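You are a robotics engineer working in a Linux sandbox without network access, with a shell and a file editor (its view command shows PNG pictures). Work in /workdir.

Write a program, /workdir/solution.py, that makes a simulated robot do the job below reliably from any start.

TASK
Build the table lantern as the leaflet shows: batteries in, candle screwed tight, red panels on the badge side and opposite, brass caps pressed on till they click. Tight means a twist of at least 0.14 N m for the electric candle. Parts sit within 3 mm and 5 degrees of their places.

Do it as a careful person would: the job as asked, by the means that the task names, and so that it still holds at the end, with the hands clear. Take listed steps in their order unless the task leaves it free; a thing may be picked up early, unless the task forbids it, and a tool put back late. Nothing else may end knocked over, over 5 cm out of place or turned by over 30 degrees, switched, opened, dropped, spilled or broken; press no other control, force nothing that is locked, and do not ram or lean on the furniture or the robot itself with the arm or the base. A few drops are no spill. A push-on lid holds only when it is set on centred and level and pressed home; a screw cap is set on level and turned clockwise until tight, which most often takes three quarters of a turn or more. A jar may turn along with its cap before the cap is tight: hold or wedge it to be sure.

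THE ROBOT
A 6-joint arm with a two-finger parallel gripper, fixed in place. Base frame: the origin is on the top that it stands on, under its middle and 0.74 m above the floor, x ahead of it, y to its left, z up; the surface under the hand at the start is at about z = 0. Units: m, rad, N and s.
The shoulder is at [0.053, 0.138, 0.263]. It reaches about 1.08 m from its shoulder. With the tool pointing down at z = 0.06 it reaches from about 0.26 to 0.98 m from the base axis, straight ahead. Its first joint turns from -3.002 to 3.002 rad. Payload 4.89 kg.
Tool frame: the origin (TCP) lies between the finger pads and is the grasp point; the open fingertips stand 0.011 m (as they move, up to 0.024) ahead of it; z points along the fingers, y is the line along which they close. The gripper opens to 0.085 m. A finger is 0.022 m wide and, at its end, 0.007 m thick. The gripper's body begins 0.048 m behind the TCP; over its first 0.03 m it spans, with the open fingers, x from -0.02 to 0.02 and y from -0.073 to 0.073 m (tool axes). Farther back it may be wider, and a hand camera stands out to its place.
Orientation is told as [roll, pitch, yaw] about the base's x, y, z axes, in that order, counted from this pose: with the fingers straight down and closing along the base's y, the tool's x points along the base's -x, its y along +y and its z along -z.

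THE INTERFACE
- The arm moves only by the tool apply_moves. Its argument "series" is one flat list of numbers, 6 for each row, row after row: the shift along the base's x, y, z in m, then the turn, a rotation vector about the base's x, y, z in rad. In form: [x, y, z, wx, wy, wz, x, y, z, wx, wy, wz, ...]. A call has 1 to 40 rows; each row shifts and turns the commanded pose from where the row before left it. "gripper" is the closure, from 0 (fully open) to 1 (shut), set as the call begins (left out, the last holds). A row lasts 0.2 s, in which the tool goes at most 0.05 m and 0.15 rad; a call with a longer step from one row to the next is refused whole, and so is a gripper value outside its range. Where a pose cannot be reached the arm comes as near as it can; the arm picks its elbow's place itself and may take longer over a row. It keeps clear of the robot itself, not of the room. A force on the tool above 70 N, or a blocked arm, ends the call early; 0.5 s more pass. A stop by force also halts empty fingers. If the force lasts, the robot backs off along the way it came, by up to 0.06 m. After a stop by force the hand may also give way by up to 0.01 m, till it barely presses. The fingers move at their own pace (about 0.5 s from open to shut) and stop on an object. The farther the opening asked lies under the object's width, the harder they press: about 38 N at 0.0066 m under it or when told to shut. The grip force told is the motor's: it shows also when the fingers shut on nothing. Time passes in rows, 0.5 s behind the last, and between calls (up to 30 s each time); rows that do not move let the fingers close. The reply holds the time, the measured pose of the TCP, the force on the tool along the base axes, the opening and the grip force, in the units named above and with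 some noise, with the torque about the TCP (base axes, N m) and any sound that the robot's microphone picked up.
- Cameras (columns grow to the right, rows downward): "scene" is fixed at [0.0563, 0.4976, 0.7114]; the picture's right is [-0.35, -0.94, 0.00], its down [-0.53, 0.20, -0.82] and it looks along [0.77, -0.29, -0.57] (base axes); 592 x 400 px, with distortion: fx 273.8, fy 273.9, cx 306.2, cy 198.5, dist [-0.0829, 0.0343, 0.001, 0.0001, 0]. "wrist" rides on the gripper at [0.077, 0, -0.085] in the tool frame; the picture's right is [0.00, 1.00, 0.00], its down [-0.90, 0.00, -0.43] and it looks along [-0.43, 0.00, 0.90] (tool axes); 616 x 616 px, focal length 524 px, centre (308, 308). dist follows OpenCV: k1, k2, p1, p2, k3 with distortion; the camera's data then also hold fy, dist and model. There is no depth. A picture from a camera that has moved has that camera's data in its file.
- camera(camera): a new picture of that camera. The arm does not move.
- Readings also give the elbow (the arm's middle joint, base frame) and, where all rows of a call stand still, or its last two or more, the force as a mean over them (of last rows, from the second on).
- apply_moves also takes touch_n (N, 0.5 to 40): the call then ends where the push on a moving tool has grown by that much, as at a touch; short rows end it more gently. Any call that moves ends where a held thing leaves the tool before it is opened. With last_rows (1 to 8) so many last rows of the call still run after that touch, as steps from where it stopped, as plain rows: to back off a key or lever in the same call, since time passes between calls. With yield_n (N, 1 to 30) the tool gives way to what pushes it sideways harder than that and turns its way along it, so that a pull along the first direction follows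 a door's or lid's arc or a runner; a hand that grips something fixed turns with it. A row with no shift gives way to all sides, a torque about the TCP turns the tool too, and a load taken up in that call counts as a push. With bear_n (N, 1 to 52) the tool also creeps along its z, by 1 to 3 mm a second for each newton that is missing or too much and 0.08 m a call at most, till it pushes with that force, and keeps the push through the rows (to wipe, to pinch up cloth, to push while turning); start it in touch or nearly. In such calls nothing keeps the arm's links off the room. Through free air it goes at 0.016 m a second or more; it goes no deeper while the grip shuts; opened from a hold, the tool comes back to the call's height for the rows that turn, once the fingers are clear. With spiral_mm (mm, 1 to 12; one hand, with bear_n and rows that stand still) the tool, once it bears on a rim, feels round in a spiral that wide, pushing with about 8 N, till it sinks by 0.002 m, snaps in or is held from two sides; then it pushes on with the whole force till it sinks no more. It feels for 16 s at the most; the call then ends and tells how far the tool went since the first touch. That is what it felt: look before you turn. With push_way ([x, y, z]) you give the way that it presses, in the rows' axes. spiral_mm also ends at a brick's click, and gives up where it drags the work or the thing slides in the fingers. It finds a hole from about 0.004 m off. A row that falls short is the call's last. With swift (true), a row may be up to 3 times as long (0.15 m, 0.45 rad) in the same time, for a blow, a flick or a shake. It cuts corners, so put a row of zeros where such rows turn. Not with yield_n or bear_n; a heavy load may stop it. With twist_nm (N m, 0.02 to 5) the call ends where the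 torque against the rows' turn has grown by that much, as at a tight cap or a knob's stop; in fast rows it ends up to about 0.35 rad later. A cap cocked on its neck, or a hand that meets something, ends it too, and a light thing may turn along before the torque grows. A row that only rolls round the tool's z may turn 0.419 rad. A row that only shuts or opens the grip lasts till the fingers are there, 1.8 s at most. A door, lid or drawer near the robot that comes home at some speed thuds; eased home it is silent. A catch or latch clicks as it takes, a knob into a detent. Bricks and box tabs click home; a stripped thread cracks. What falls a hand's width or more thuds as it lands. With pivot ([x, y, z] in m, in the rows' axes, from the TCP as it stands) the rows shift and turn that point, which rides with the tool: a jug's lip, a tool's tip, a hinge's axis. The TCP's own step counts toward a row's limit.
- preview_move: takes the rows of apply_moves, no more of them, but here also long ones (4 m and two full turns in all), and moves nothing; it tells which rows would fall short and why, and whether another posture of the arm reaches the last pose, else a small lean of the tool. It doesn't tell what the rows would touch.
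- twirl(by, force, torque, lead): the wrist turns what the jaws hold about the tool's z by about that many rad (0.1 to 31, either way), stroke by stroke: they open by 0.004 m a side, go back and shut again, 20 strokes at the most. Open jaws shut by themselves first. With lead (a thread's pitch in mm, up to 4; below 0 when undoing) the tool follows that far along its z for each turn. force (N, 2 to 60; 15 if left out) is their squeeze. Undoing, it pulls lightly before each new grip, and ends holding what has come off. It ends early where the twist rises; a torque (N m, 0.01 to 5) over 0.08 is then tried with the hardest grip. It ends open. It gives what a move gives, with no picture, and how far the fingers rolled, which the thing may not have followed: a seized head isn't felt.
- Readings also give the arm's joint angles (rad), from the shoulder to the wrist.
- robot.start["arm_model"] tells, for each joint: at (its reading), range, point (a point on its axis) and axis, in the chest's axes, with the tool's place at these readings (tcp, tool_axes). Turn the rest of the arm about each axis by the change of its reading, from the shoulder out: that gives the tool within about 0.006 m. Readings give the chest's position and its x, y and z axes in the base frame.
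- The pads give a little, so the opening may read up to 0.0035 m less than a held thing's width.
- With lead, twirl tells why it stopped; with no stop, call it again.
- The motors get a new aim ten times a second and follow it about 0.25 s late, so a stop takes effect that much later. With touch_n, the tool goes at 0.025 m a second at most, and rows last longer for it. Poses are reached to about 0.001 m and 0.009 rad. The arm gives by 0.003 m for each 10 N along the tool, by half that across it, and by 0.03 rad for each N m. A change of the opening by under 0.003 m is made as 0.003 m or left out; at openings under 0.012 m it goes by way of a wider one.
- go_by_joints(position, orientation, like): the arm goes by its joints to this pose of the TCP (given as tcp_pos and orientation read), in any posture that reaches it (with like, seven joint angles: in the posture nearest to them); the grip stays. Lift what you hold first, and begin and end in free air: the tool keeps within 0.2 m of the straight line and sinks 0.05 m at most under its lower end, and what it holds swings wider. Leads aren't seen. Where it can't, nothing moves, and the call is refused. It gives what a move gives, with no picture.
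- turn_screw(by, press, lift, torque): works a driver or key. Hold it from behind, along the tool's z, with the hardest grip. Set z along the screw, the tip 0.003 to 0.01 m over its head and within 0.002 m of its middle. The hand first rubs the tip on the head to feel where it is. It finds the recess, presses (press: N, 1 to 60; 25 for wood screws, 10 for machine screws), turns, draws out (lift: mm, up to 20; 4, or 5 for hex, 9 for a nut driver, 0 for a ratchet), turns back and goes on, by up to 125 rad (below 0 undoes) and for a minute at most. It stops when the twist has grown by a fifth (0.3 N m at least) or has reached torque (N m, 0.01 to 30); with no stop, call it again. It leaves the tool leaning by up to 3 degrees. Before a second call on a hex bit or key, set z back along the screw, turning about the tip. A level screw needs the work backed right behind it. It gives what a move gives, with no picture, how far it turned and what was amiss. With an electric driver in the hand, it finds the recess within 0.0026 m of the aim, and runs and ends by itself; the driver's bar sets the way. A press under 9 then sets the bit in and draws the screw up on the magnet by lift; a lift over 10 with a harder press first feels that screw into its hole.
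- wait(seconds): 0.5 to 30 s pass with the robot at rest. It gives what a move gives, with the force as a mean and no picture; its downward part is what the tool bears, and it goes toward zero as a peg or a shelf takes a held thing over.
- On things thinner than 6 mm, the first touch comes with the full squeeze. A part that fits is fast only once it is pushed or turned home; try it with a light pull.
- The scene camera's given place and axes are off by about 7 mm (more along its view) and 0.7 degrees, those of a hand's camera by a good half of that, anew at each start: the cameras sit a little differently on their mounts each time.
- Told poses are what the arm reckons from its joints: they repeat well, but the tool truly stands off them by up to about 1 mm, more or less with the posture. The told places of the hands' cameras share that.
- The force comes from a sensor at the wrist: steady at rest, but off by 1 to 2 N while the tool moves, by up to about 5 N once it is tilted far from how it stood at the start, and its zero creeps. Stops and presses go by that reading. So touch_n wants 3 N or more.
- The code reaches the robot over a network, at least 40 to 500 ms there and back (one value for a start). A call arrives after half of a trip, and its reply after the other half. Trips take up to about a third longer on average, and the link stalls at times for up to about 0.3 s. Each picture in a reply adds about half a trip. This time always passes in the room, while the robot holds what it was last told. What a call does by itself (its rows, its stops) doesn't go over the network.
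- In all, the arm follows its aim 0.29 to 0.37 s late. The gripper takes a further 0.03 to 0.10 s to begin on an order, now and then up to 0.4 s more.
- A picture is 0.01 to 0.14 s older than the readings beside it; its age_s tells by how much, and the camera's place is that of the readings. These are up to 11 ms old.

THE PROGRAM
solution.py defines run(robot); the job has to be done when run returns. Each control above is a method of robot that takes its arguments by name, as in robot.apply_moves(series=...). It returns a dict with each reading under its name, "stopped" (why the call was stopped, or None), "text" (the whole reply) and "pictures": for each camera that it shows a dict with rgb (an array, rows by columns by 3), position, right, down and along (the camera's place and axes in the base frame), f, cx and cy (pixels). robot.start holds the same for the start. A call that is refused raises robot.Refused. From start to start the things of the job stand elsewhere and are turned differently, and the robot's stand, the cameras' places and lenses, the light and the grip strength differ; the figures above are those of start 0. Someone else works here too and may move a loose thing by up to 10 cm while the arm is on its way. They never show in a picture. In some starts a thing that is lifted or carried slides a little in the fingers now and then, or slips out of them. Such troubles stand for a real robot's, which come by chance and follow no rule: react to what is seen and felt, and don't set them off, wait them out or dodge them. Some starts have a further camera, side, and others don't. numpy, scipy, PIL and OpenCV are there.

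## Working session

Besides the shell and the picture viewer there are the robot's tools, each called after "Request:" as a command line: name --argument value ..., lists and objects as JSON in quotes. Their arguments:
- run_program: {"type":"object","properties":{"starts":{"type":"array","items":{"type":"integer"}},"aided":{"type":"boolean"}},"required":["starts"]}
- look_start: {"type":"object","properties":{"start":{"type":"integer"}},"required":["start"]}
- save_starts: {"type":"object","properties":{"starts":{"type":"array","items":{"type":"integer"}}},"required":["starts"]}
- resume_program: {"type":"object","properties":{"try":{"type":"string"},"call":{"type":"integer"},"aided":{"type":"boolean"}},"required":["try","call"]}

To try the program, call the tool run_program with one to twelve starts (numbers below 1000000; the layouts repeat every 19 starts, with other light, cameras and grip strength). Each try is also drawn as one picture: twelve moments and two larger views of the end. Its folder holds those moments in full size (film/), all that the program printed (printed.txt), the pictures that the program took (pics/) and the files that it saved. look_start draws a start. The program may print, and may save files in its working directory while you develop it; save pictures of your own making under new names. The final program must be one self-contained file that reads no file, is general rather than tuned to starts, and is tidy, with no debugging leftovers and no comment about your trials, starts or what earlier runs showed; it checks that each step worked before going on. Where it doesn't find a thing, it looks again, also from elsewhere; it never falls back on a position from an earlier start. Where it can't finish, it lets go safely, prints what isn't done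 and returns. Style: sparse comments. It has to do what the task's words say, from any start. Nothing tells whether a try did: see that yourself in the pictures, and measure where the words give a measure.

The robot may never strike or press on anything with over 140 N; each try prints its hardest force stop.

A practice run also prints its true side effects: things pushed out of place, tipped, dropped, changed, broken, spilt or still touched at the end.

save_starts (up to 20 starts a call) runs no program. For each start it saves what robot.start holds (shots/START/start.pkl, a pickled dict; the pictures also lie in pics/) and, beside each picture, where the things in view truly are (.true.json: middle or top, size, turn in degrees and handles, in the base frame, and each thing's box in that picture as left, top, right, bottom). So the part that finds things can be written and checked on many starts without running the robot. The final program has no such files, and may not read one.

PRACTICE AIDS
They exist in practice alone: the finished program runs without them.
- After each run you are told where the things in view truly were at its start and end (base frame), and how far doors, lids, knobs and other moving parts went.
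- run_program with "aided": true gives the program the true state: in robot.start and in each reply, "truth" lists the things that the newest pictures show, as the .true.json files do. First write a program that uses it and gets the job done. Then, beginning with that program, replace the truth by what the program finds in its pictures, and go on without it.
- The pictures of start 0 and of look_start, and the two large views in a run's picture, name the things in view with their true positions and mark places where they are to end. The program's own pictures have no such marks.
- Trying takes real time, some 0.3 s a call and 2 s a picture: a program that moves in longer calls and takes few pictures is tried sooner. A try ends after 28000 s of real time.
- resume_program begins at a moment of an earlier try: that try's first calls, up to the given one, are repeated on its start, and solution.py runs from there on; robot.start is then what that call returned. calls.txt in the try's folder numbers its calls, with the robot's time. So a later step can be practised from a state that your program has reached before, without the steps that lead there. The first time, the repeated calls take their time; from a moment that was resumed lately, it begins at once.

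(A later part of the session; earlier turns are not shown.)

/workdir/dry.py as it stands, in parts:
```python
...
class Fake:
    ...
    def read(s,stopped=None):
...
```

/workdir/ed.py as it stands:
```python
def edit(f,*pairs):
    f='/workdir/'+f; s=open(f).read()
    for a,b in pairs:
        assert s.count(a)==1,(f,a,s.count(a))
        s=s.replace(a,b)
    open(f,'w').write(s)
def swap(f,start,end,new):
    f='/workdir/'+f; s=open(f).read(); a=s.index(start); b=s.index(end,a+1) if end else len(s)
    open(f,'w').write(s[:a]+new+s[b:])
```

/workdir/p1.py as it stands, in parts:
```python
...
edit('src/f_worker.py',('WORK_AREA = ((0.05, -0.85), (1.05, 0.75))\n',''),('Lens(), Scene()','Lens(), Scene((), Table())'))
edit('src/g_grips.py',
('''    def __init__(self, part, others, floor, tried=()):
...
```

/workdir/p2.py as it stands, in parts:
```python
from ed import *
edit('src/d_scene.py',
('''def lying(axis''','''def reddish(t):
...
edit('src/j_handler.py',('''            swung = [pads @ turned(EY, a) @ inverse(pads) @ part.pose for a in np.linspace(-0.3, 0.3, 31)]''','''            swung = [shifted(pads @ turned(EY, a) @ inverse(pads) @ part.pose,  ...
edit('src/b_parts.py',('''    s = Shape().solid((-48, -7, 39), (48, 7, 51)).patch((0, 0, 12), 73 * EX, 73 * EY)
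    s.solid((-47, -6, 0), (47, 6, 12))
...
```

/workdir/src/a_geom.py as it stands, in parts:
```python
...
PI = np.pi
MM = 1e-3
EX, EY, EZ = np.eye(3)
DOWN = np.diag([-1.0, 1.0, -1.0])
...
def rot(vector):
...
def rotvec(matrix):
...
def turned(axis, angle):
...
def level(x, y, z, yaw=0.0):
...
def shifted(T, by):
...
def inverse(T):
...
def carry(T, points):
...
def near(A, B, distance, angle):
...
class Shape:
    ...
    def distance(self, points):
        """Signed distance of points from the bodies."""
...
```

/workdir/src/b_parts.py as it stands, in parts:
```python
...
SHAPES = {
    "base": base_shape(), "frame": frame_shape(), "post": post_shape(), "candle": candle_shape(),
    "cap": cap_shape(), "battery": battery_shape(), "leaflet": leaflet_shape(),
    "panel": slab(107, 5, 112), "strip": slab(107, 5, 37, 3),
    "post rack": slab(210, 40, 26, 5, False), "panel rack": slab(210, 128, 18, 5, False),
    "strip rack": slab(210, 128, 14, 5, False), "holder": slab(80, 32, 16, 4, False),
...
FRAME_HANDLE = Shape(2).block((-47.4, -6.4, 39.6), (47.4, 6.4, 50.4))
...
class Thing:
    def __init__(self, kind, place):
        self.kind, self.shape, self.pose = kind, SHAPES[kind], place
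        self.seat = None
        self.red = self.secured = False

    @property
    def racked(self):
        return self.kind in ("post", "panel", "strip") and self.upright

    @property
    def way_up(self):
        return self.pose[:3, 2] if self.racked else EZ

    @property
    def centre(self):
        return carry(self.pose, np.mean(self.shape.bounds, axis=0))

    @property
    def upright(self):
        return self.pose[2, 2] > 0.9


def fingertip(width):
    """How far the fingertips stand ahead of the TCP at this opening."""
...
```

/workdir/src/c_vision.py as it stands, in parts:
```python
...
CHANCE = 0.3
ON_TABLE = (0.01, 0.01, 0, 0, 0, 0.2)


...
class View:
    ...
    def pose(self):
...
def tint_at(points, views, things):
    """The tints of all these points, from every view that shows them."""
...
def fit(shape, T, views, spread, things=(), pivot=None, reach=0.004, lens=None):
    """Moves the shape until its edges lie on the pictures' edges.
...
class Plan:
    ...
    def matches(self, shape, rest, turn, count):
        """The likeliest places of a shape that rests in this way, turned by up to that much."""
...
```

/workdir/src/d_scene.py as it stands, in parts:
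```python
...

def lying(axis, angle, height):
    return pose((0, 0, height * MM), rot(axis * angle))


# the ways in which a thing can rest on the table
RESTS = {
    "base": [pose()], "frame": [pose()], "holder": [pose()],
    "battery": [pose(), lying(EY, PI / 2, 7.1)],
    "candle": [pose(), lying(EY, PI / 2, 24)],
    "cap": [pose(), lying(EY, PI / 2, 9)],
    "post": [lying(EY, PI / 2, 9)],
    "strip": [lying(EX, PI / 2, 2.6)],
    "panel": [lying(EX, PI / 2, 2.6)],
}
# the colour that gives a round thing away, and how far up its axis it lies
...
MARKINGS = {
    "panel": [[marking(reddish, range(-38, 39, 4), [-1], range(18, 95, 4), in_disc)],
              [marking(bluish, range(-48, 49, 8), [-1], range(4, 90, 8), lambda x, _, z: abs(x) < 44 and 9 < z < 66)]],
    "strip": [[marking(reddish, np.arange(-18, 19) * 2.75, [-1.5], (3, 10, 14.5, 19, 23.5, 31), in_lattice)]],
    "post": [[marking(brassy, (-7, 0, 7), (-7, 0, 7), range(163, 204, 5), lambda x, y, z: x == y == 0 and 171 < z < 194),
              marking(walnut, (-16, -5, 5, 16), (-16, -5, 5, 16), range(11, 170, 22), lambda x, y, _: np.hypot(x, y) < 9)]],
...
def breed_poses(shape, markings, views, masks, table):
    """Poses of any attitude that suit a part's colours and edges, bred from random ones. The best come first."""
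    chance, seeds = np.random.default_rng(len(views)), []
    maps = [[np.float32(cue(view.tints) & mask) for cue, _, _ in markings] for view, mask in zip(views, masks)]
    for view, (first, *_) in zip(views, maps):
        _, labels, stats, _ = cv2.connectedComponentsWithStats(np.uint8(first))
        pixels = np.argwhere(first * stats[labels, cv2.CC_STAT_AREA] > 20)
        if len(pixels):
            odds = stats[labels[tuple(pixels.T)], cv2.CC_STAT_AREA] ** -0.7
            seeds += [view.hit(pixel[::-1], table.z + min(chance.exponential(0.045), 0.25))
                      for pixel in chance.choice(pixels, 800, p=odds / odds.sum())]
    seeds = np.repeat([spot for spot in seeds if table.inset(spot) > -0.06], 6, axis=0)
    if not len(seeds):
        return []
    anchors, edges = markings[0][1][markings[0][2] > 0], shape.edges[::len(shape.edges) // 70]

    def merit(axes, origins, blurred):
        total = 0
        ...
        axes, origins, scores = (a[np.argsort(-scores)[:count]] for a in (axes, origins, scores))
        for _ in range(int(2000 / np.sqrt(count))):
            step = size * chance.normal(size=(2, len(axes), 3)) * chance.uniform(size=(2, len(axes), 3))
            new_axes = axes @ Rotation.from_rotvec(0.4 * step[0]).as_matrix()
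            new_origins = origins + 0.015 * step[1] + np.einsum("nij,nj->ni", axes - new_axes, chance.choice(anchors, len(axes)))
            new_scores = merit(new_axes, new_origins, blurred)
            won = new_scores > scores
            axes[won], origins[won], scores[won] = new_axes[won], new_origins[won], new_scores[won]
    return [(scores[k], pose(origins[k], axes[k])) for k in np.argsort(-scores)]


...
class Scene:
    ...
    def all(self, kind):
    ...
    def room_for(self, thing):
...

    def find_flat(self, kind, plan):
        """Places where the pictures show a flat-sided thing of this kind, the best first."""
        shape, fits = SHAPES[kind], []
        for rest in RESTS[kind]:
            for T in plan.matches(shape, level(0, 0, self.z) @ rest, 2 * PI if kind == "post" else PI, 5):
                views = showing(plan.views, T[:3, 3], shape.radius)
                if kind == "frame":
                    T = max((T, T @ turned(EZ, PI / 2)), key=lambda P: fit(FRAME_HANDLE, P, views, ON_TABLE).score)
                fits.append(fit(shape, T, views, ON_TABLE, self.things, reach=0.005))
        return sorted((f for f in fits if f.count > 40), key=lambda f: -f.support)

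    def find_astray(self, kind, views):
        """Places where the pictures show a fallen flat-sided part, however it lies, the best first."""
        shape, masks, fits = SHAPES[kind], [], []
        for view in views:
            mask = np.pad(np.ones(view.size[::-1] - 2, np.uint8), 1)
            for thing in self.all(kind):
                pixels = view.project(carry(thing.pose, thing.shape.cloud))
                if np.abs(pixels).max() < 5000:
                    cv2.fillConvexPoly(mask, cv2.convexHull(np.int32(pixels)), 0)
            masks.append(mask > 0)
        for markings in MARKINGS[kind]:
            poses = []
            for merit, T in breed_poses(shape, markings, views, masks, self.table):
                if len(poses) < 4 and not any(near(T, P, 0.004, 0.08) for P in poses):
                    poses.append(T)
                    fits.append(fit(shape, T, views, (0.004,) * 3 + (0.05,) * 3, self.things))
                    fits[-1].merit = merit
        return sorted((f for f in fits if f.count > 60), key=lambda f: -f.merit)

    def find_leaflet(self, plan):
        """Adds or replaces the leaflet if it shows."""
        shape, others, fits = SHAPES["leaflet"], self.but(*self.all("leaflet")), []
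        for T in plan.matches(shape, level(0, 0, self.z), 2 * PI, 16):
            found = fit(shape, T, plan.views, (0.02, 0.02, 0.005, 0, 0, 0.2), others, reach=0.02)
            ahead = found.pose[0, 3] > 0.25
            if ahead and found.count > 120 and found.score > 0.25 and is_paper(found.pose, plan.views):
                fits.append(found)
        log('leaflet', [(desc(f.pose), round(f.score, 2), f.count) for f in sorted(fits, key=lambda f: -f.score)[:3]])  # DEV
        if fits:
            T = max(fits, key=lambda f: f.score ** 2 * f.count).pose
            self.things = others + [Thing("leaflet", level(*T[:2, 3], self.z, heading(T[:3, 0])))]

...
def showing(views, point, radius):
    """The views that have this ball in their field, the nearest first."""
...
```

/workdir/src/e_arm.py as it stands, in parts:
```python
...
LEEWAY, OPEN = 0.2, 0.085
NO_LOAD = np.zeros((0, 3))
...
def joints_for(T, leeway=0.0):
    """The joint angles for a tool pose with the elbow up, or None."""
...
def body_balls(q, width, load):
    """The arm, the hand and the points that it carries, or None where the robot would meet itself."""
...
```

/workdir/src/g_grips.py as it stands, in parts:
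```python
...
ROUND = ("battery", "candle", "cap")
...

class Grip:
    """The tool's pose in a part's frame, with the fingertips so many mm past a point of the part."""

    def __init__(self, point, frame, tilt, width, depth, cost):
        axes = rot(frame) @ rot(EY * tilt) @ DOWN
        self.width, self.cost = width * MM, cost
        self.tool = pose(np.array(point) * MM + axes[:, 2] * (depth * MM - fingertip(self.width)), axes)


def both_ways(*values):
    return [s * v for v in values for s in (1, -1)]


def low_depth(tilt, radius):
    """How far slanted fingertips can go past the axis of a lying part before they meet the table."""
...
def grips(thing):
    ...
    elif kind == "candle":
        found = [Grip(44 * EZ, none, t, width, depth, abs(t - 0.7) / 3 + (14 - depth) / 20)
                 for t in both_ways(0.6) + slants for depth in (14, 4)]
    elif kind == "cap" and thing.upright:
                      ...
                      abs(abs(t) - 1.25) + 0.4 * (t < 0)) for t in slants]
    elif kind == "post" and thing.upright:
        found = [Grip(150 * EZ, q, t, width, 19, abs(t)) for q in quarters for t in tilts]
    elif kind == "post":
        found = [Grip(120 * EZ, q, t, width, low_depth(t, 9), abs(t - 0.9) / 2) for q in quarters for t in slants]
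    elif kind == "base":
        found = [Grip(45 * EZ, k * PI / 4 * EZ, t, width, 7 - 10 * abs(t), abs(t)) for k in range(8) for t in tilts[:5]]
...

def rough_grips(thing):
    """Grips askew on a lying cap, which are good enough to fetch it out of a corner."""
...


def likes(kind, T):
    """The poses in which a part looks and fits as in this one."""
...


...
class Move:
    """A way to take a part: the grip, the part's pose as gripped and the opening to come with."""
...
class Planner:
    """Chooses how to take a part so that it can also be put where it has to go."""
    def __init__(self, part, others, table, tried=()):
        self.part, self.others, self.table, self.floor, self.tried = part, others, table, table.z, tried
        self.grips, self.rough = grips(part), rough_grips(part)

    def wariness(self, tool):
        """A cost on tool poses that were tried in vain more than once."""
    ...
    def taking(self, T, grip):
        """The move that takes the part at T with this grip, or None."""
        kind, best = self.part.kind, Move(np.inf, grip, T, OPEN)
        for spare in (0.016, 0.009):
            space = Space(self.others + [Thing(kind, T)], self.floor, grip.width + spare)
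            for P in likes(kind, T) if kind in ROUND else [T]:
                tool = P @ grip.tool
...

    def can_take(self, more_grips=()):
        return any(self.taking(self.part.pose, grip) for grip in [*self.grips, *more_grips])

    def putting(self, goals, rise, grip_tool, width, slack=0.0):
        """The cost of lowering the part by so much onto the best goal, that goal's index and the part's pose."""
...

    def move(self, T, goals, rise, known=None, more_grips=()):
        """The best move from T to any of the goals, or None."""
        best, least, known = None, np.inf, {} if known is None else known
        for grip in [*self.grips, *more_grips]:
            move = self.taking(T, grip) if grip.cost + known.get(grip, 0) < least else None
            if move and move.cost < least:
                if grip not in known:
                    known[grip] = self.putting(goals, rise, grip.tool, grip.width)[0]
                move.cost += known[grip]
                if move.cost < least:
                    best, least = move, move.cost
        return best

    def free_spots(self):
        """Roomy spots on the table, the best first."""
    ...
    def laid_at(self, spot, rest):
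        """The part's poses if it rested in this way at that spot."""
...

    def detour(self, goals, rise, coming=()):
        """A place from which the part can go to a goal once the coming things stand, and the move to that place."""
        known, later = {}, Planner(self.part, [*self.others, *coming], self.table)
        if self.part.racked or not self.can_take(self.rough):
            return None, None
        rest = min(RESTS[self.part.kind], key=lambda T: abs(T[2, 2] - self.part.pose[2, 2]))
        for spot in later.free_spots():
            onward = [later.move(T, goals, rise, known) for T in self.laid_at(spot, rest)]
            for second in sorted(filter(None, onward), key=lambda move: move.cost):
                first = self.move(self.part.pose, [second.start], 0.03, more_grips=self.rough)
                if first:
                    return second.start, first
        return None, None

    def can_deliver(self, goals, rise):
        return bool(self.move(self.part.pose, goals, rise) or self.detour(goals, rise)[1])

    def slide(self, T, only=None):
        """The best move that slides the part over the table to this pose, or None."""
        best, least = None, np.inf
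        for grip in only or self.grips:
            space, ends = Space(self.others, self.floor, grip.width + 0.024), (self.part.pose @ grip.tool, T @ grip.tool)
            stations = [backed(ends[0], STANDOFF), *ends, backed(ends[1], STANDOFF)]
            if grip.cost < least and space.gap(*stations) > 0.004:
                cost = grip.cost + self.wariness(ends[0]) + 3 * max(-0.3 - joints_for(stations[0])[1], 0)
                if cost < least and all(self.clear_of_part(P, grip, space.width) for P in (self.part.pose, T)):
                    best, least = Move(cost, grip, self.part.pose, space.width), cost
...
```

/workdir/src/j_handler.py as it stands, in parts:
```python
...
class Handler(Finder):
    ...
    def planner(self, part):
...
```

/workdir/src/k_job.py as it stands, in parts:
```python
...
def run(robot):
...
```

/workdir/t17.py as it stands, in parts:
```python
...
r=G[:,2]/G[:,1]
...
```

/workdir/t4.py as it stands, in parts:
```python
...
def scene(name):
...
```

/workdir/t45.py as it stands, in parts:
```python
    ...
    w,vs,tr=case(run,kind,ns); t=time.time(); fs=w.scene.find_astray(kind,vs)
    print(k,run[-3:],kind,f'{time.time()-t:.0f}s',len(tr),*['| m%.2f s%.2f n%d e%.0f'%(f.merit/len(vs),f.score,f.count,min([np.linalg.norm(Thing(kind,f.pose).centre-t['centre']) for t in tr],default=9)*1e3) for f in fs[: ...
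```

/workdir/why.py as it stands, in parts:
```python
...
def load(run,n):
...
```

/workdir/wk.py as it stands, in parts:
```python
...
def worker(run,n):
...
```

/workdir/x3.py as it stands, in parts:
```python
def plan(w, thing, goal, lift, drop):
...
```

View /workdir/v/a.png

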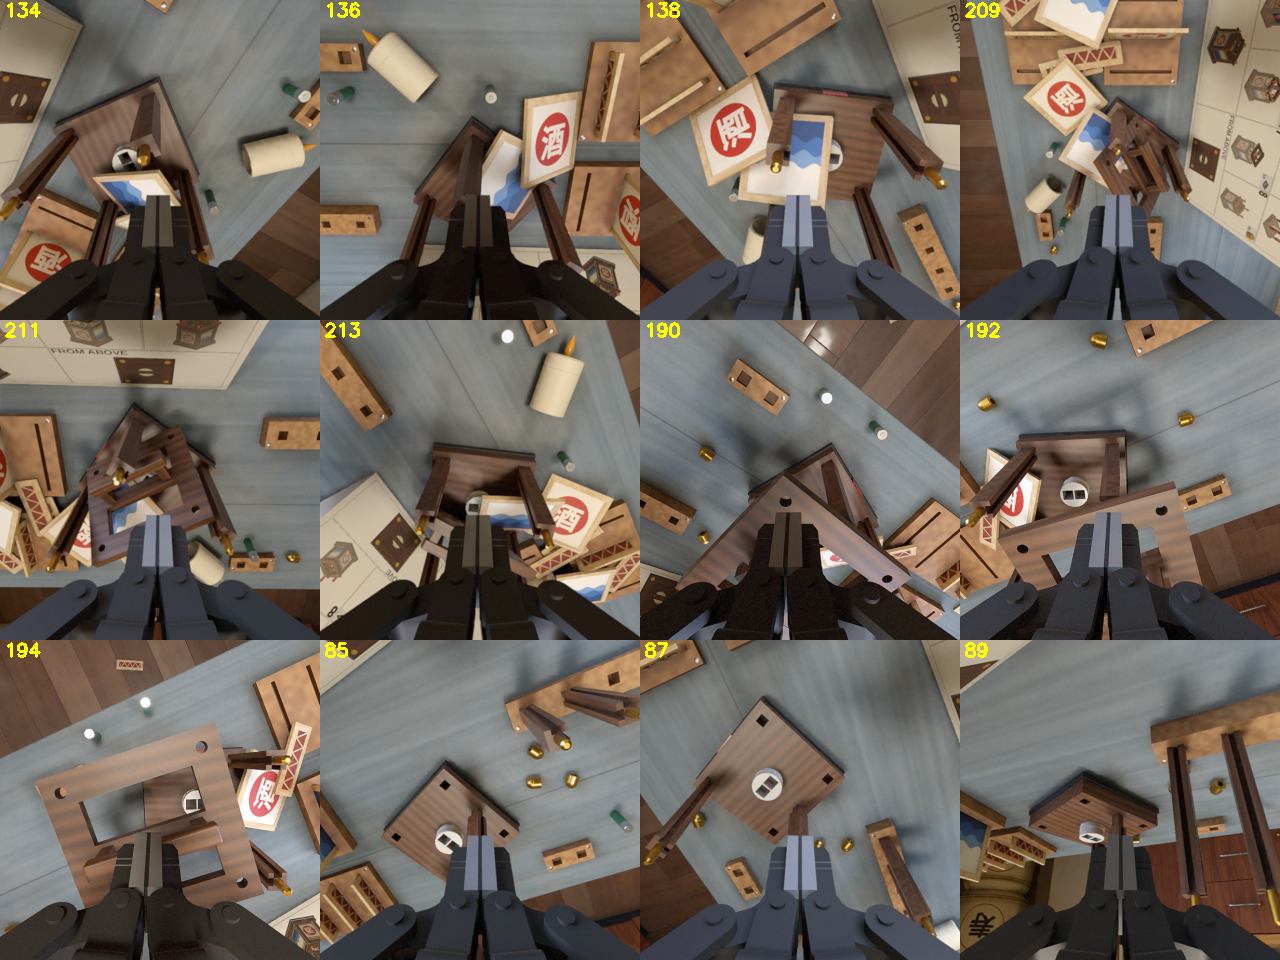

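```bash
cd /workdir && cat > p3.py <<'E'
from ed import *
edit('src/d_scene.py',
('''# the ways in which a thing can rest on the table
RESTS = {
    "base": [pose()], "frame": [pose()], "holder": [pose()],
    "battery": [pose(), lying(EY, PI / 2, 7.1)],
    "candle": [pose(), lying(EY, PI / 2, 24)],
    "cap": [pose(), lying(EY, PI / 2, 9)],
    "post": [lying(EY, PI / 2, 9)],
    "strip": [lying(EX, PI / 2, 2.6)],
    "panel": [lying(EX, PI / 2, 2.6)],
}''','''# the ways in which a part can rest on the table and be gripped there, the upright one first
RESTS = {
    "battery": [pose(), tipped(1, 7.1)],
    "candle": [pose(), tipped(1, 24)],
    "cap": [pose(), tipped(1, 9)],
    "post": [pose()] + [tipped(1, 9) @ turned(EZ, k * PI / 2) for k in range(4)],
    "strip": [pose(), tipped(1, 53.5), tipped(2, 37)],
    "panel": [pose(), tipped(1, 53.5), tipped(2, 112)],
    "frame": [pose(), tipped(1, 73), tipped(1, 73) @ turned(EZ, PI / 2)],
}'''),
('''def lying(axis, angle, height):
    return pose((0, 0, height * MM), rot(axis * angle))''','''def tipped(quarters, height):
    return pose((0, 0, height * MM), rot(EY * quarters * PI / 2))'''),
('''table.z + min(chance.exponential(0.045), 0.25))''','''table.z + 0.25 * chance.uniform() ** 3)'''),
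('''    return [(scores[k], pose(origins[k], axes[k])) for k in np.argsort(-scores)]
''','''    return [pose(origins[k], axes[k]) for k in np.argsort(-scores)]


def lookalikes(kind, T):
    """The poses that are easily taken for this one."""
    if kind == "post":
        return [T @ turned(EZ, k * PI / 6) for k in range(12)]
    if kind == "frame":
        middle, turns = pose(0.006 * EZ), [turned(EX, a) @ turned(EZ, b) for a in (0, PI) for b in (0, PI / 2)]
    else:
        middle = pose(np.mean(SHAPES[kind].bounds, axis=0))
        turns = [turned(EY, a) for a in np.arange(0, 6, PI / 2 if kind == "panel" else PI)]
    return [T @ middle @ turn @ inverse(middle) for turn in turns]


def colour_match(markings, T, views, things):
    """Near 1 where the part's colours show just where they should."""
    def share(cue, points):
        found = cue(tint_at(carry(T, points), views, things))
        return found.sum() / (len(found) + 1)
    return np.mean([share(cue, points[weights > 0]) - share(cue, points[weights < 0]) for cue, points, weights in markings])
'''))
swap('src/d_scene.py','    def find_flat(','    def find_astray(','''    def find_flat(self, kind, plan):
        """Places where the pictures show a flat-sided thing of this kind stand on the table, the best first."""
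        shape, fits = SHAPES[kind], []
        for T in plan.matches(shape, level(0, 0, self.z), PI, 5):
            views = showing(plan.views, T[:3, 3], shape.radius)
            if kind == "frame":
                T = max((T, T @ turned(EZ, PI / 2)), key=lambda P: fit(FRAME_HANDLE, P, views, ON_TABLE).score)
            fits.append(fit(shape, T, views, ON_TABLE, self.things, reach=0.005))
        return sorted((f for f in fits if f.count > 40), key=lambda f: -f.support)

''')
swap('src/d_scene.py','''        for markings in MARKINGS[kind]:
            poses = []''','    def find_leaflet(','''        for markings in MARKINGS[kind]:
            guesses = []
            for T in breed_poses(shape, markings, views, masks, self.table):
                if len(guesses) < 3 and not any(near(T, P, 0.005, 0.1) for P in guesses):
                    guesses.append(T)
            for T in [P for guess in guesses for P in lookalikes(kind, guess)]:
                found = fit(shape, T, views, ANY_WAY, self.things)
                match = colour_match(markings, found.pose, views, self.things)
                found.match = match  # DEV
                if found.support > 2.5 and match > 0.35:
                    fits.append((found.score + match, found))
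        return [found for _, found in sorted(fits, key=lambda pair: -pair[0])]

''')
edit('src/c_vision.py',('ON_TABLE = (0.01, 0.01, 0, 0, 0, 0.2)\n','ON_TABLE, ANY_WAY = (0.01, 0.01, 0, 0, 0, 0.2), (0.004, 0.004, 0.004, 0.05, 0.05, 0.05)\n'))
edit('src/b_parts.py',('self.red = self.secured = False','self.red = self.secured = self.astray = False'),
('''    @property
    def racked(self):
        return self.kind in ("post", "panel", "strip") and self.upright

''',''),('self.pose[:3, 2] if self.racked else EZ','self.pose[:3, 2] if self.upright else EZ'))
swap('src/g_grips.py','class Grip:','def both_ways','''class Grip:
    """The tool's pose in a part's frame, with the fingertips so many mm past a point of the part.

    With a skew the fingers meet a plate at that angle, and it settles between them as it is lifted.
    """

    def __init__(self, point, frame, tilt, width, depth, cost, skew=0.0):
        self.width, self.cost, self.skew = (width + 2 * depth * abs(np.tan(skew))) * MM, cost, skew
        self.tool, self.settled = (
            pose(np.array(point) * MM, rot(frame) @ rot(EX * a) @ rot(EY * tilt) @ DOWN) @ pose((depth * MM - fingertip(w)) * EZ)
            for a, w in ((skew, self.width), (0, width * MM)))


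''')
edit('src/g_grips.py',
('''    elif kind == "post" and thing.upright:
        found = [Grip(150 * EZ, q, t, width, 19, abs(t)) for q in quarters for t in tilts]
    elif kind == "post":
        found = [Grip(120 * EZ, q, t, width, low_depth(t, 9), abs(t - 0.9) / 2) for q in quarters for t in slants]
''','''    elif kind == "post":
        found = [Grip(150 * EZ, q, t, width, 19, abs(t)) for q in quarters for t in tilts]
'''))
swap('src/g_grips.py','def rough_grips(','def likes(','''def edge_grips(centre, axes, length, thickness, height):
    """Grips on the faces of a plate that lies in the x-z plane of these axes, from any of its edges."""
    found = []
    for k, half in itertools.product(range(4), (0, PI)):
        frame = axes @ rot(EY * k * PI / 2) @ rot(EZ * half)
        along, out = (height, length) if k % 2 else (length, height)
        for aside in [0] + both_ways(20, 38) * (along > 100):
            edge, cost = centre + frame @ (aside, 0, out / 2), 1 + abs(aside) / 200
            found += [Grip(edge - 9 * frame[:, 2], rotvec(frame), t, thickness, 7, cost + abs(t) / 4)
                      for t in [0] + both_ways(0.4, 0.8, 1.05)]
            found += [Grip(edge - depth / np.cos(skew) * frame[:, 2], rotvec(frame), 0, thickness, depth,
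                           cost + 2 * abs(skew) + 2 / depth, skew) for skew in both_ways(0.25, 0.5, 0.7) for depth in (7, 4)]
    return found


def rough_grips(thing):
    """Grips that won't do for seating a part but are good enough to put it down elsewhere."""
    kind, slants, found = thing.kind, both_ways(0.8, 1.0, 1.2, PI / 2, 1.9, 2.1, 2.3), []
    if kind == "cap" and not thing.upright:
        found = [Grip(9 * EZ, EX * yaw, t, 8.9 + 12.2 * abs(np.sin(yaw)) + 8.9 * np.cos(yaw), low_depth(t, 9), 2 + abs(np.cos(t)))
                 for yaw in [PI / 2] + both_ways(1.15, 0.75, 0.35) for t in slants]
    elif kind == "post" and thing.astray:
        found = [Grip(z * EZ, k * PI / 2 * EZ, t, 18, low_depth(t, 9), 1 + abs(z - 110) / 100 + abs(abs(t) - 1) / 2)
                 for z in (45, 80, 110, 150) for k in range(4) for t in slants]
    elif kind == "panel" and thing.astray:
        found = edge_grips(56 * EZ, np.eye(3), 107, 5, 112)
    elif kind == "strip" and thing.astray:
        found = edge_grips(18.5 * EZ, np.eye(3), 107, 5, 37)
        found += [Grip((aside, 0, 18.5), EX * a, t, 37, low_depth(t, 2.9), 1.5 + abs(aside) / 100 + abs(np.cos(t)))
                  for aside in [0] + both_ways(18, 36) for a in both_ways(PI / 2) for t in slants]
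    elif kind == "frame" and thing.astray:
        found = edge_grips(6 * EZ, rot(EX * PI / 2), 146, 12, 146)
        found += [Grip((aside, 60 * a, 6), q * EZ, t + PI / 2, 26, low_depth(t, 6), 1 + abs(np.cos(t)) / 2)
                  for aside in (0, -25, 25) for a in (-1, 1) for q in (0, PI) for t in slants]
    return sorted(found, key=lambda grip: grip.cost)


''')
edit('src/g_grips.py',
('''        self.grips, self.rough = grips(part), rough_grips(part)
''','''        self.grips, self.rough = grips(part), rough_grips(part)
        self.taking_here = functools.cache(functools.partial(self.taking, part.pose))
'''),
('''        kind, best = self.part.kind, Move(np.inf, grip, T, OPEN)
''','''        kind, best = self.part.kind, Move(np.inf, grip, T, OPEN)
        if kind not in ROUND and (T @ grip.tool)[2, 2] > min((T @ grip.settled)[2, 2] + 1e-6, -0.2):
            return None
'''),
('any(self.taking(self.part.pose, grip) for','any(self.taking_here(grip) for'),
('''    def move(self, T, goals, rise, known=None, more_grips=()):
        """The best move from T to any of the goals, or None."""
        best, least, known = None, np.inf, {} if known is None else known
        for grip in [*self.grips, *more_grips]:
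            move = self.taking(T, grip) if''','''    def move(self, T, goals, rise, known=None, more_grips=()):
        """The best move from T to any of the goals, or None."""
        best, least, known = None, np.inf, {} if known is None else known
        taking = self.taking_here if T is self.part.pose else functools.partial(self.taking, T)
        for grip in [*self.grips, *more_grips]:
            move = taking(grip) if'''))
swap('src/g_grips.py','    def detour(','    def can_deliver(','''    def detour(self, goals, rise, coming=()):
        """A place from which the part can go to a goal once the coming things stand, and the move to that place.

        A fallen flat-sided part may have to be stood on other edges first, a quarter turn at a time.
        """
        part = self.part
        if not (part.kind in ROUND or part.astray) or not self.can_take(self.rough):
            return None, None
        rests = RESTS[part.kind]
        if part.kind in ROUND:
            rests = [min(rests, key=lambda T: abs(T[2, 2] - part.pose[2, 2]))]
        for stage, (_, alike) in enumerate(itertools.groupby(rests, lambda T: round(T[2, 2]))):
            resting, alike, known, places = copy.copy(part), list(alike), {}, []
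            resting.pose = alike[0]
            later = Planner(resting, [*self.others, *coming], self.table)
            for spot, rest in itertools.product(later.free_spots(), alike):
                onward = [later.move(T, goals, rise, known, later.rough if stage else ()) for T in self.laid_at(spot, rest)]
                for second in sorted(filter(None, onward), key=lambda move: move.cost):
                    first = self.move(part.pose, [second.start], 0.03, more_grips=self.rough)
                    if first:
                        return second.start, first
                    places.append(second.start)
            goals, rise = places, 0.03
        return None, None

''')
E
python3 p3.py; python3 - <<'E'
s=open('/workdir/t45.py').read()
s=s[:s.index("    print(k,run")]+'''    th=[]
    for f in fs:
        x=Thing(kind,f.pose); x.astray=True
        if f.score>.5 and w.scene.room_for(x) and all(np.linalg.norm(x.centre-o.centre)>.01 for o in th): th.append(x); x.f=f
    print(k,run[-3:],kind,f'{time.time()-t:.0f}s',len(tr),*['| m%.2f s%.2f n%d e%.0f'%(f.match,f.score,f.count,min([np.linalg.norm(Thing(kind,f.pose).centre-t['centre']) for t in tr],default=9)*1e3) for f in fs[:1]+[x.f for x in th]],flush=True)
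    pickle.dump([x.pose for x in th],open(f'v/drop{k}.pkl','wb'))
'''
open('/workdir/t45.py','w').write(s)
E
export OMP_NUM_THREADS=1; (python3 t45.py panel > o1.txt 2>&1 &  python3 t45.py post strip frame > o2.txt 2>&1; wait); cat o1.txt o2.txt
```

```text
2 032 panel 6s 1 | m0.77 s0.72 n292 e1 | m0.77 s0.72 n292 e1
3 101 panel 10s 1 | m0.69 s0.78 n347 e0 | m0.69 s0.78 n347 e0
4 101 panel 8s 3 | m0.66 s0.79 n269 e2 | m0.66 s0.79 n269 e2
8 103 panel 10s 1 | m0.72 s0.73 n297 e1 | m0.72 s0.73 n297 e1
9 103 panel 9s 2 | m0.67 s0.60 n381 e1 | m0.67 s0.60 n381 e1
10 103 panel 8s 3 | m0.94 s0.58 n383 e2 | m0.94 s0.58 n383 e2 | m0.69 s0.75 n286 e2
13 106 panel 9s 1 | m0.77 s0.73 n243 e2
14 106 panel 11s 2 | m0.81 s0.71 n336 e2 | m0.63 s0.66 n349 e1
15 106 panel 9s 3 | m0.64 s0.74 n337 e1 | m0.64 s0.74 n337 e1
19 108 panel 9s 1 | m0.94 s0.69 n302 e1 | m0.94 s0.69 n302 e1
20 108 panel 9s 2 | m0.65 s0.68 n309 e2 | m0.65 s0.68 n309 e2
21 108 panel 8s 3 | m0.96 s0.75 n422 e2 | m0.96 s0.75 n422 e2 | m0.64 s0.74 n221 e0
29 111 panel 8s 1 | m0.93 s0.75 n273 e1 | m0.93 s0.75 n273 e1
30 111 panel 8s 2 | m0.95 s0.80 n244 e1 | m0.95 s0.80 n244 e1 | m0.53 s0.79 n244 e4
31 111 panel 9s 3 | m0.59 s0.73 n211 e1 | m0.59 s0.73 n211 e1
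0 t66 post 8s 1 | m0.59 s0.79 n445 e1 | m0.59 s0.79 n445 e1
1 t73 strip 4s 1 | m0.88 s0.78 n274 e1 | m0.88 s0.78 n274 e1
5 101 strip 3s 1
6 101 strip 3s 2 | m0.90 s0.79 n356 e1 | m0.90 s0.79 n356 e1
7 101 frame 4s 1 | m0.58 s0.85 n307 e1 | m0.58 s0.85 n307 e1 | m0.58 s0.82 n260 e39
11 103 strip 3s 1
12 103 frame 3s 1 | m0.90 s0.62 n730 e3 | m0.90 s0.62 n730 e3 | m0.89 s0.57 n688 e40
16 106 strip 4s 1 | m0.87 s0.71 n325 e1 | m0.87 s0.71 n325 e1
17 106 strip 4s 2 | m0.88 s0.64 n241 e2 | m0.88 s0.64 n241 e2 | m0.81 s0.68 n332 e1
18 106 frame 5s 1 | m0.89 s0.75 n735 e1 | m0.89 s0.75 n735 e1 | m0.88 s0.67 n689 e39
22 108 strip 4s 1 | m0.59 s0.66 n375 e2 | m0.59 s0.66 n375 e2
23 108 strip 3s 2 | m0.78 s0.72 n312 e2 | m0.78 s0.72 n312 e2
24 108 strip 4s 3 | m0.82 s0.69 n220 e2 | m0.82 s0.69 n220 e2
25 108 frame 4s 1
26 111 post 6s 1
27 111 post 9s 2 | m0.38 s0.74 n440 e2 | m0.38 s0.74 n440 e2
28 111 post 9s 3 | m0.61 s0.73 n271 e1 | m0.61 s0.73 n271 e1
32 111 strip 6s 1 | m0.91 s0.67 n426 e0 | m0.91 s0.67 n426 e0
33 111 strip 4s 2 | m0.63 s0.53 n446 e1 | m0.63 s0.53 n446 e1
34 111 frame 4s 1 | m0.91 s0.79 n756 e1 | m0.91 s0.79 n756 e1 | m0.91 s0.70 n705 e38
```

```bash
cd /workdir && sed -i 's/match > 0.35/match > 0.28/' src/d_scene.py && sed -i 's/ and w.scene.room_for(x)//; s/>.01 for o in th/>.05 for o in th/' t45.py && export OMP_NUM_THREADS=1 && python3 t45.py 13 14 15 4 7 12 18 34 >/dev/null; cat > t46.py <<'E'
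from t45 import *
def items():
  seen=[]
  for k,(run,kind,ns) in enumerate(cases):
    for j,T in enumerate(pickle.load(open(f'v/drop{k}.pkl','rb'))):
        x=Thing(kind,T); x.astray=True
        if any(r==run and np.linalg.norm(x.centre-c)<.01 for r,c in seen): continue
        seen.append((run,x.centre))
        if sys.argv[1:] and kind not in sys.argv and str(k) not in sys.argv: continue
        w=worker(run,ns[-1]); w.scene.things=[t for t in w.scene.things if t.seat or t.kind not in ('battery','candle')]+[x]
        yield k,run,w,x
def att(x): return round(float(np.degrees(np.arccos(abs(x.pose[2,1]))) if x.kind in('panel','strip') else np.degrees(np.arccos(x.pose[2,2]))))
if __name__=='__main__':
  for k,run,w,x in items():
    t=time.time(); out=[k,run[-3:],x.kind,(x.centre*1e3).round().astype(int),att(x)]
    for step in range(4):
        pl=w.planner(x)
        if pl.move(x.pose,*w.goals(x)): out.append('SEAT'); break
        n=sum(bool(pl.taking_here(g)) for g in pl.grips+pl.rough)
        place,m=pl.detour(*w.goals(x))
        if not m: out.append(f'NONE({n})'); break
        out.append(f'n{n} c{m.cost:.1f} w{m.grip.width*1e3:.0f} sk{m.grip.skew} -> up{place[2,2]:.0f}'); x.pose=place
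    print(*out,f'{time.time()-t:.0f}s',flush=True)
E
(timeout 550 python3 t46.py panel > o1.txt 2>&1 &  timeout 550 python3 t46.py post strip frame > o2.txt 2>&1; wait); cat o1.txt o2.txt
```

```text
2 032 panel [715 -49  34] 12 NONE(2) 8s
3 101 panel [ 715 -480   57] 33 n2 c3.3 w17 sk0.7 -> up1 SEAT 1s
4 101 panel [ 753 -818   25] 1 NONE(0) 0s
4 101 panel [ 630 -553   80] 84 SEAT 0s
8 103 panel [ 679 -296   89] 30 n20 c2.8 w13 sk-0.5 -> up1 SEAT 3s
9 103 panel [ 637 -726   33] 10 NONE(0) 1s
10 103 panel [ 768 -368   45] 20 NONE(0) 1s
10 103 panel [ 684 -301   78] 1 NONE(2) 7s
13 106 panel [ 631 -501   80] 84 SEAT 0s
14 106 panel [ 726 -439   37] 11 NONE(0) 0s
19 108 panel [ 645 -372   85] 32 n15 c2.3 w5 sk0.0 -> up1 SEAT 2s
20 108 panel [ 696 -431   60] 39 NONE(8) 5s
21 108 panel [ 684 -564   60] 17 NONE(0) 1s
21 108 panel [ 706 -431   59] 39 NONE(8) 5s
29 111 panel [ 905 -436   24] 1 NONE(0) 1s
30 111 panel [ 703 -381  115] 89 SEAT 0s
0 t66 post [ 562 -315   52] 75 NONE(0) 0s
1 t73 strip [ 821 -534   36] 1 NONE(0) 0s
6 101 strip [ 731 -531   42] 26 NONE(0) 0s
7 101 frame [ 757 -319  253] 0 SEAT 0s
12 103 frame [751 110  47] 1 SEAT 0s
16 106 strip [ 761 -298   50] 29 NONE(4) 13s
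17 106 strip [ 767 -232   36] 36 NONE(0) 1s
18 106 frame [786 -82  55] 8 SEAT 0s
22 108 strip [ 760 -614   39] 14 NONE(0) 1s
23 108 strip [ 703 -494   36] 3 NONE(0) 1s
27 111 post [ 687 -181   53] 78 n44 c1.2 w18 sk0.0 -> up1 SEAT 1s
28 111 post [711 -57  29] 90 n24 c1.1 w18 sk0.0 -> up1 SEAT 0s
32 111 strip [ 755 -454   43] 25 NONE(0) 0s
33 111 strip [ 771 -470   36] 20 NONE(0) 0s
34 111 frame [805  93  46] 0 SEAT 0s
```

```bash
cd /workdir && cat > t47.py <<'E'
from t46 import *
for k,run,w,x in items():
    pl=w.planner(x); res=[]; noik=0
    for g in pl.grips+pl.rough:
        T=x.pose@g.tool
        if T[2,2]>min((x.pose@g.settled)[2,2]+1e-6,-.2): continue
        q=joints_for(T); b=None if q is None else body_balls(q,g.width+.009,NO_LOAD)
        if b is None: noik+=1; continue
        gs=[(t.kind if t is not x else 'self',t.shape.distance(carry(inverse(t.pose),b[:,:3]))-b[:,3]) for t in w.scene.things]+[('floor',b[:,2]-b[:,3]-w.scene.z)]
        n,gg=min(gs,key=lambda a:a[1].min()); i=gg.argmin(); loc=(carry(inverse(T),b[i,:3])*1e3).round().astype(int)
        res.append((gg.min(),f'{gg.min()*1e3:.1f} {n} w{g.width*1e3:.0f} s{g.skew} {loc.tolist()}'))
    print(k,x.kind,att(x),'noik',noik,'|',' | '.join(r[1] for r in sorted(res)[::-1][:6:2]))
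E
python3 t47.py 2 9 10 14 20 21 0 1 6 16 17 22 23 32 33
```

```text
0 post 75 noik 30 | -9.7 leaflet w18 s0.0 [85, -141, -271] | -19.0 post w18 s0.0 [85, 0, -104] | -21.2 post w18 s0.0 [0, 0, -110]
1 strip 1 noik 142 | -0.7 strip w37 s0.0 [7, 31, -13] | -2.8 strip w37 s0.0 [7, 31, -13] | -17.7 leaflet w37 s0.0 [157, -53, -321]
2 panel 12 noik 118 | 3.2 self w17 s0.7 [-11, -13, 24] | 3.2 self w17 s-0.7 [-11, 13, 24] | 3.2 self w17 s-0.7 [-11, 13, 24]
6 strip 26 noik 204 | -4.2 post w17 s0.7 [0, 0, -172] | -18.4 post w9 s0.5 [0, 0, -110] | -20.2 post w9 s0.5 [56, 0, -104]
9 panel 10 noik 120 | -5.2 floor w12 s0.7 [11, 18, 24] | -8.7 floor w12 s-0.7 [-11, -18, 24] | -8.8 floor w17 s0.7 [11, 20, 24]
10 panel 20 noik 115 | -4.7 post w9 s0.5 [85, -104, -117] | -4.8 leaflet w12 s-0.7 [-113, -121, -266] | -8.6 base w17 s-0.7 [-11, -20, 24]
10 panel 1 noik 110 | 3.2 self w17 s-0.7 [-11, 13, 24] | 3.2 self w17 s0.7 [-11, -13, 24] | 3.2 base w17 s-0.7 [11, -20, 24]
14 panel 11 noik 130 | -22.6 post w12 s-0.7 [-128, -11, -135] | -39.8 post w12 s-0.7 [-128, -12, -135] | -43.1 post w17 s-0.7 [0, 0, -172]
16 strip 29 noik 125 | 3.2 self w17 s-0.7 [-11, 13, 24] | 3.1 self w12 s0.7 [11, -11, 24] | -0.6 base w12 s-0.7 [-11, -17, 24]
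17 strip 36 noik 80 | -1.4 floor w37 s0.0 [11, 30, 22] | -2.3 floor w37 s0.0 [11, 30, 22] | -3.2 floor w37 s0.0 [11, 30, 22]
20 panel 39 noik 116 | 4.5 self w5 s0.0 [-8, 10, 21] | 3.2 self w17 s0.7 [-11, -13, 24] | 3.1 self w12 s-0.7 [-11, 11, 24]
21 panel 17 noik 213 | -13.4 post w9 s-0.5 [-168, 82, -217] | -20.8 post w9 s-0.5 [0, 0, -217] | -28.4 post w12 s-0.7 [-167, 73, -229]
21 panel 39 noik 136 | 4.5 self w5 s0.0 [4, -10, 16] | 4.5 self w5 s0.0 [-4, 10, 12] | 3.2 self w17 s-0.7 [-11, 13, 24]
22 strip 14 noik 124 | -8.1 post w12 s0.7 [-1, 100, -242] | -8.8 strip rack w17 s0.7 [8, 16, 20] | -20.0 post w13 s0.5 [1, 80, -242]
23 strip 3 noik 142 | -4.8 strip rack w12 s-0.7 [11, -10, 24] | -12.9 post w17 s-0.7 [0, 0, -172] | -32.0 post w17 s-0.7 [0, 0, -172]
32 strip 25 noik 155 | -6.0 strip w17 s-0.7 [-7, -21, 1] | -6.2 strip w12 s-0.7 [7, -19, 7] | -15.8 leaflet w17 s-0.7 [113, -116, -329]
33 strip 20 noik 156 | -9.8 leaflet w37 s0.0 [165, 31, -316] | -22.9 leaflet w37 s0.0 [148, 42, -308] | -37.5 leaflet w37 s0.0 [162, 39, -319]
```

```bash
cd /workdir && cat > p4.py <<'E'
from ed import *
edit('src/g_grips.py',
('''                move.cost += known[grip]
                if move.cost < least:
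                    best, least = move, move.cost
''','''                if move.cost + known[grip] < least:
                    least = move.cost + known[grip]
                    best = Move(least, grip, move.start, move.opening)
'''),
('''        found = [Grip(z * EZ, k * PI / 2 * EZ, t, 18, low_depth(t, 9), 1 + abs(z - 110) / 100 + abs(abs(t) - 1) / 2)
                 for z in (45, 80, 110, 150) for k in range(4) for t in slants]
''','''        for z, roll, t in itertools.product((36, 60, 85, 110, 135, 158), np.arange(16) * PI / 8, slants):
            width = 18 * (abs(np.cos(roll)) + abs(np.sin(roll)))
            found.append(Grip(z * EZ, roll * EZ, t, width, low_depth(t, 9), width / 9 + abs(z - 105) / 100))
'''),
('''        found += [Grip((aside, 0, 18.5), EX * a, t, 37, low_depth(t, 2.9), 1.5 + abs(aside) / 100 + abs(np.cos(t)))
                  for aside in [0] + both_ways(18, 36) for a in both_ways(PI / 2) for t in slants]
''','''        for aside, roll, t in itertools.product([0] + both_ways(20, 42), [0] + both_ways(0.25, 0.5), slants):
            width, rise = 37 * np.cos(roll) + 5 * abs(np.sin(roll)), 18.5 * abs(np.sin(roll))
            found += [Grip((aside, 0, 18.5), EX * (a + roll), t, width, low_depth(t, max(rise + 1, 2.6)),
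                           1.5 + abs(aside) / 100 + abs(np.cos(t)) + 3 * abs(roll)) for a in both_ways(PI / 2)]
'''),
('''                    known[grip] = self.putting(goals, rise, grip.tool, grip.width)[0]''','''                    known[grip] = self.putting(goals, rise, grip.settled, grip.width)[0]'''))
swap('src/g_grips.py','    def detour(','    def can_deliver(','''    def detour(self, goals, rise, coming=()):
        """A place from which the part can go to a goal once the coming things stand, and the move to that place.

        A fallen flat-sided part may first have to be brought into the open and stood up a quarter turn at a time.
        """
        part = self.part
        if not (part.kind in ROUND or part.astray) or not self.can_take(self.rough):
            return None, None
        rests = RESTS[part.kind]
        if part.kind in ROUND:
            rests = [min(rests, key=lambda T: abs(T[2, 2] - part.pose[2, 2]))]
        for stage, (_, alike) in enumerate(itertools.groupby(rests, lambda T: round(T[2, 2]))):
            resting, alike, known, places = copy.copy(part), list(alike), {}, []
            resting.pose = alike[0]
            later = Planner(resting, [*self.others, *coming], self.table)
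            for spot, rest in itertools.product(later.free_spots(), alike):
                onward = [later.move(T, goals, rise, known, later.rough if stage else ()) for T in self.laid_at(spot, rest)]
                for second in sorted(filter(None, onward), key=lambda move: move.cost):
                    first = self.move(part.pose, [second.start], 0.03, more_grips=self.rough)
                    if first:
                        return second.start, first
                    places.append(second.start)
            goals, rise = places[:24], 0.03
        as_it_lies = shifted(part.pose, -carry(part.pose, part.shape.cloud)[:, 2].min() * EZ)
        for T in [T for spot in self.free_spots() for T in self.laid_at(spot, as_it_lies)] if part.astray else ():
            first = self.move(part.pose, [T], 0.03, more_grips=self.rough)
            if first:
                return T, first
        return None, None

''')
E
python3 p4.py; sed -i "s/    t=time.time(); out=\[k/    w.scene.things=w.scene.but(*w.scene.all('leaflet')) if not w.planner(x).can_take(w.planner(x).rough) else w.scene.things\n    t=time.time(); out=[len(w.scene.all('leaflet')),k/" t46.py; export OMP_NUM_THREADS=1; (timeout 550 python3 t46.py panel > o1.txt 2>&1 &  timeout 550 python3 t46.py post strip > o2.txt 2>&1; wait); cat o1.txt o2.txt
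```

```text
1 2 032 panel [715 -49  34] 12 n2 c3.5 w17 sk-0.7 -> up0 SEAT 3s
1 3 101 panel [ 715 -480   57] 33 n2 c3.3 w17 sk0.7 -> up1 SEAT 3s
0 4 101 panel [ 753 -818   25] 1 NONE(0) 0s
1 4 101 panel [ 630 -553   80] 84 SEAT 0s
1 8 103 panel [ 679 -296   89] 30 n20 c2.8 w13 sk-0.5 -> up1 SEAT 3s
0 9 103 panel [ 637 -726   33] 10 NONE(0) 0s
0 10 103 panel [ 768 -368   45] 20 NONE(0) 1s
1 10 103 panel [ 684 -301   78] 1 n2 c3.8 w17 sk0.7 -> up-1 n55 c1.2 w5 sk0.0 -> up0 SEAT 14s
1 13 106 panel [ 631 -501   80] 84 SEAT 0s
0 14 106 panel [ 726 -439   37] 11 n10 c4.3 w12 sk0.7 -> up1 SEAT 1s
1 19 108 panel [ 645 -372   85] 32 n15 c2.0 w5 sk0.0 -> up1 SEAT 3s
1 20 108 panel [ 696 -431   60] 39 n8 c3.1 w17 sk-0.7 -> up1 SEAT 1s
0 21 108 panel [ 684 -564   60] 17 NONE(0) 1s
1 21 108 panel [ 706 -431   59] 39 n8 c3.0 w17 sk-0.7 -> up1 SEAT 2s
0 29 111 panel [ 905 -436   24] 1 NONE(0) 1s
1 30 111 panel [ 703 -381  115] 89 SEAT 0s
1 0 t66 post [ 562 -315   52] 75 n26 c3.0 w24 sk0.0 -> up1 SEAT 6s
0 1 t73 strip [ 821 -534   36] 1 NONE(0) 1s
0 6 101 strip [ 731 -531   42] 26 n2 c3.3 w37 sk0.0 -> up0 SEAT 2s
1 16 106 strip [ 761 -298   50] 29 n4 c3.3 w17 sk-0.7 -> up0 SEAT 7s
1 17 106 strip [ 767 -232   36] 36 n8 c4.5 w35 sk0.0 -> up0 SEAT 4s
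0 22 108 strip [ 760 -614   39] 14 n1 c4.1 w37 sk0.0 -> up0 SEAT 4s
0 23 108 strip [ 703 -494   36] 3 NONE(0) 1s
1 27 111 post [ 687 -181   53] 78 n140 c2.2 w18 sk0.0 -> up1 SEAT 6s
1 28 111 post [711 -57  29] 90 n37 c2.1 w18 sk0.0 -> up1 SEAT 4s
0 32 111 strip [ 755 -454   43] 25 n5 c3.6 w12 sk-0.7 -> up1 SEAT 1s
0 33 111 strip [ 771 -470   36] 20 n22 c2.5 w37 sk0.0 -> up0 SEAT 3s
```

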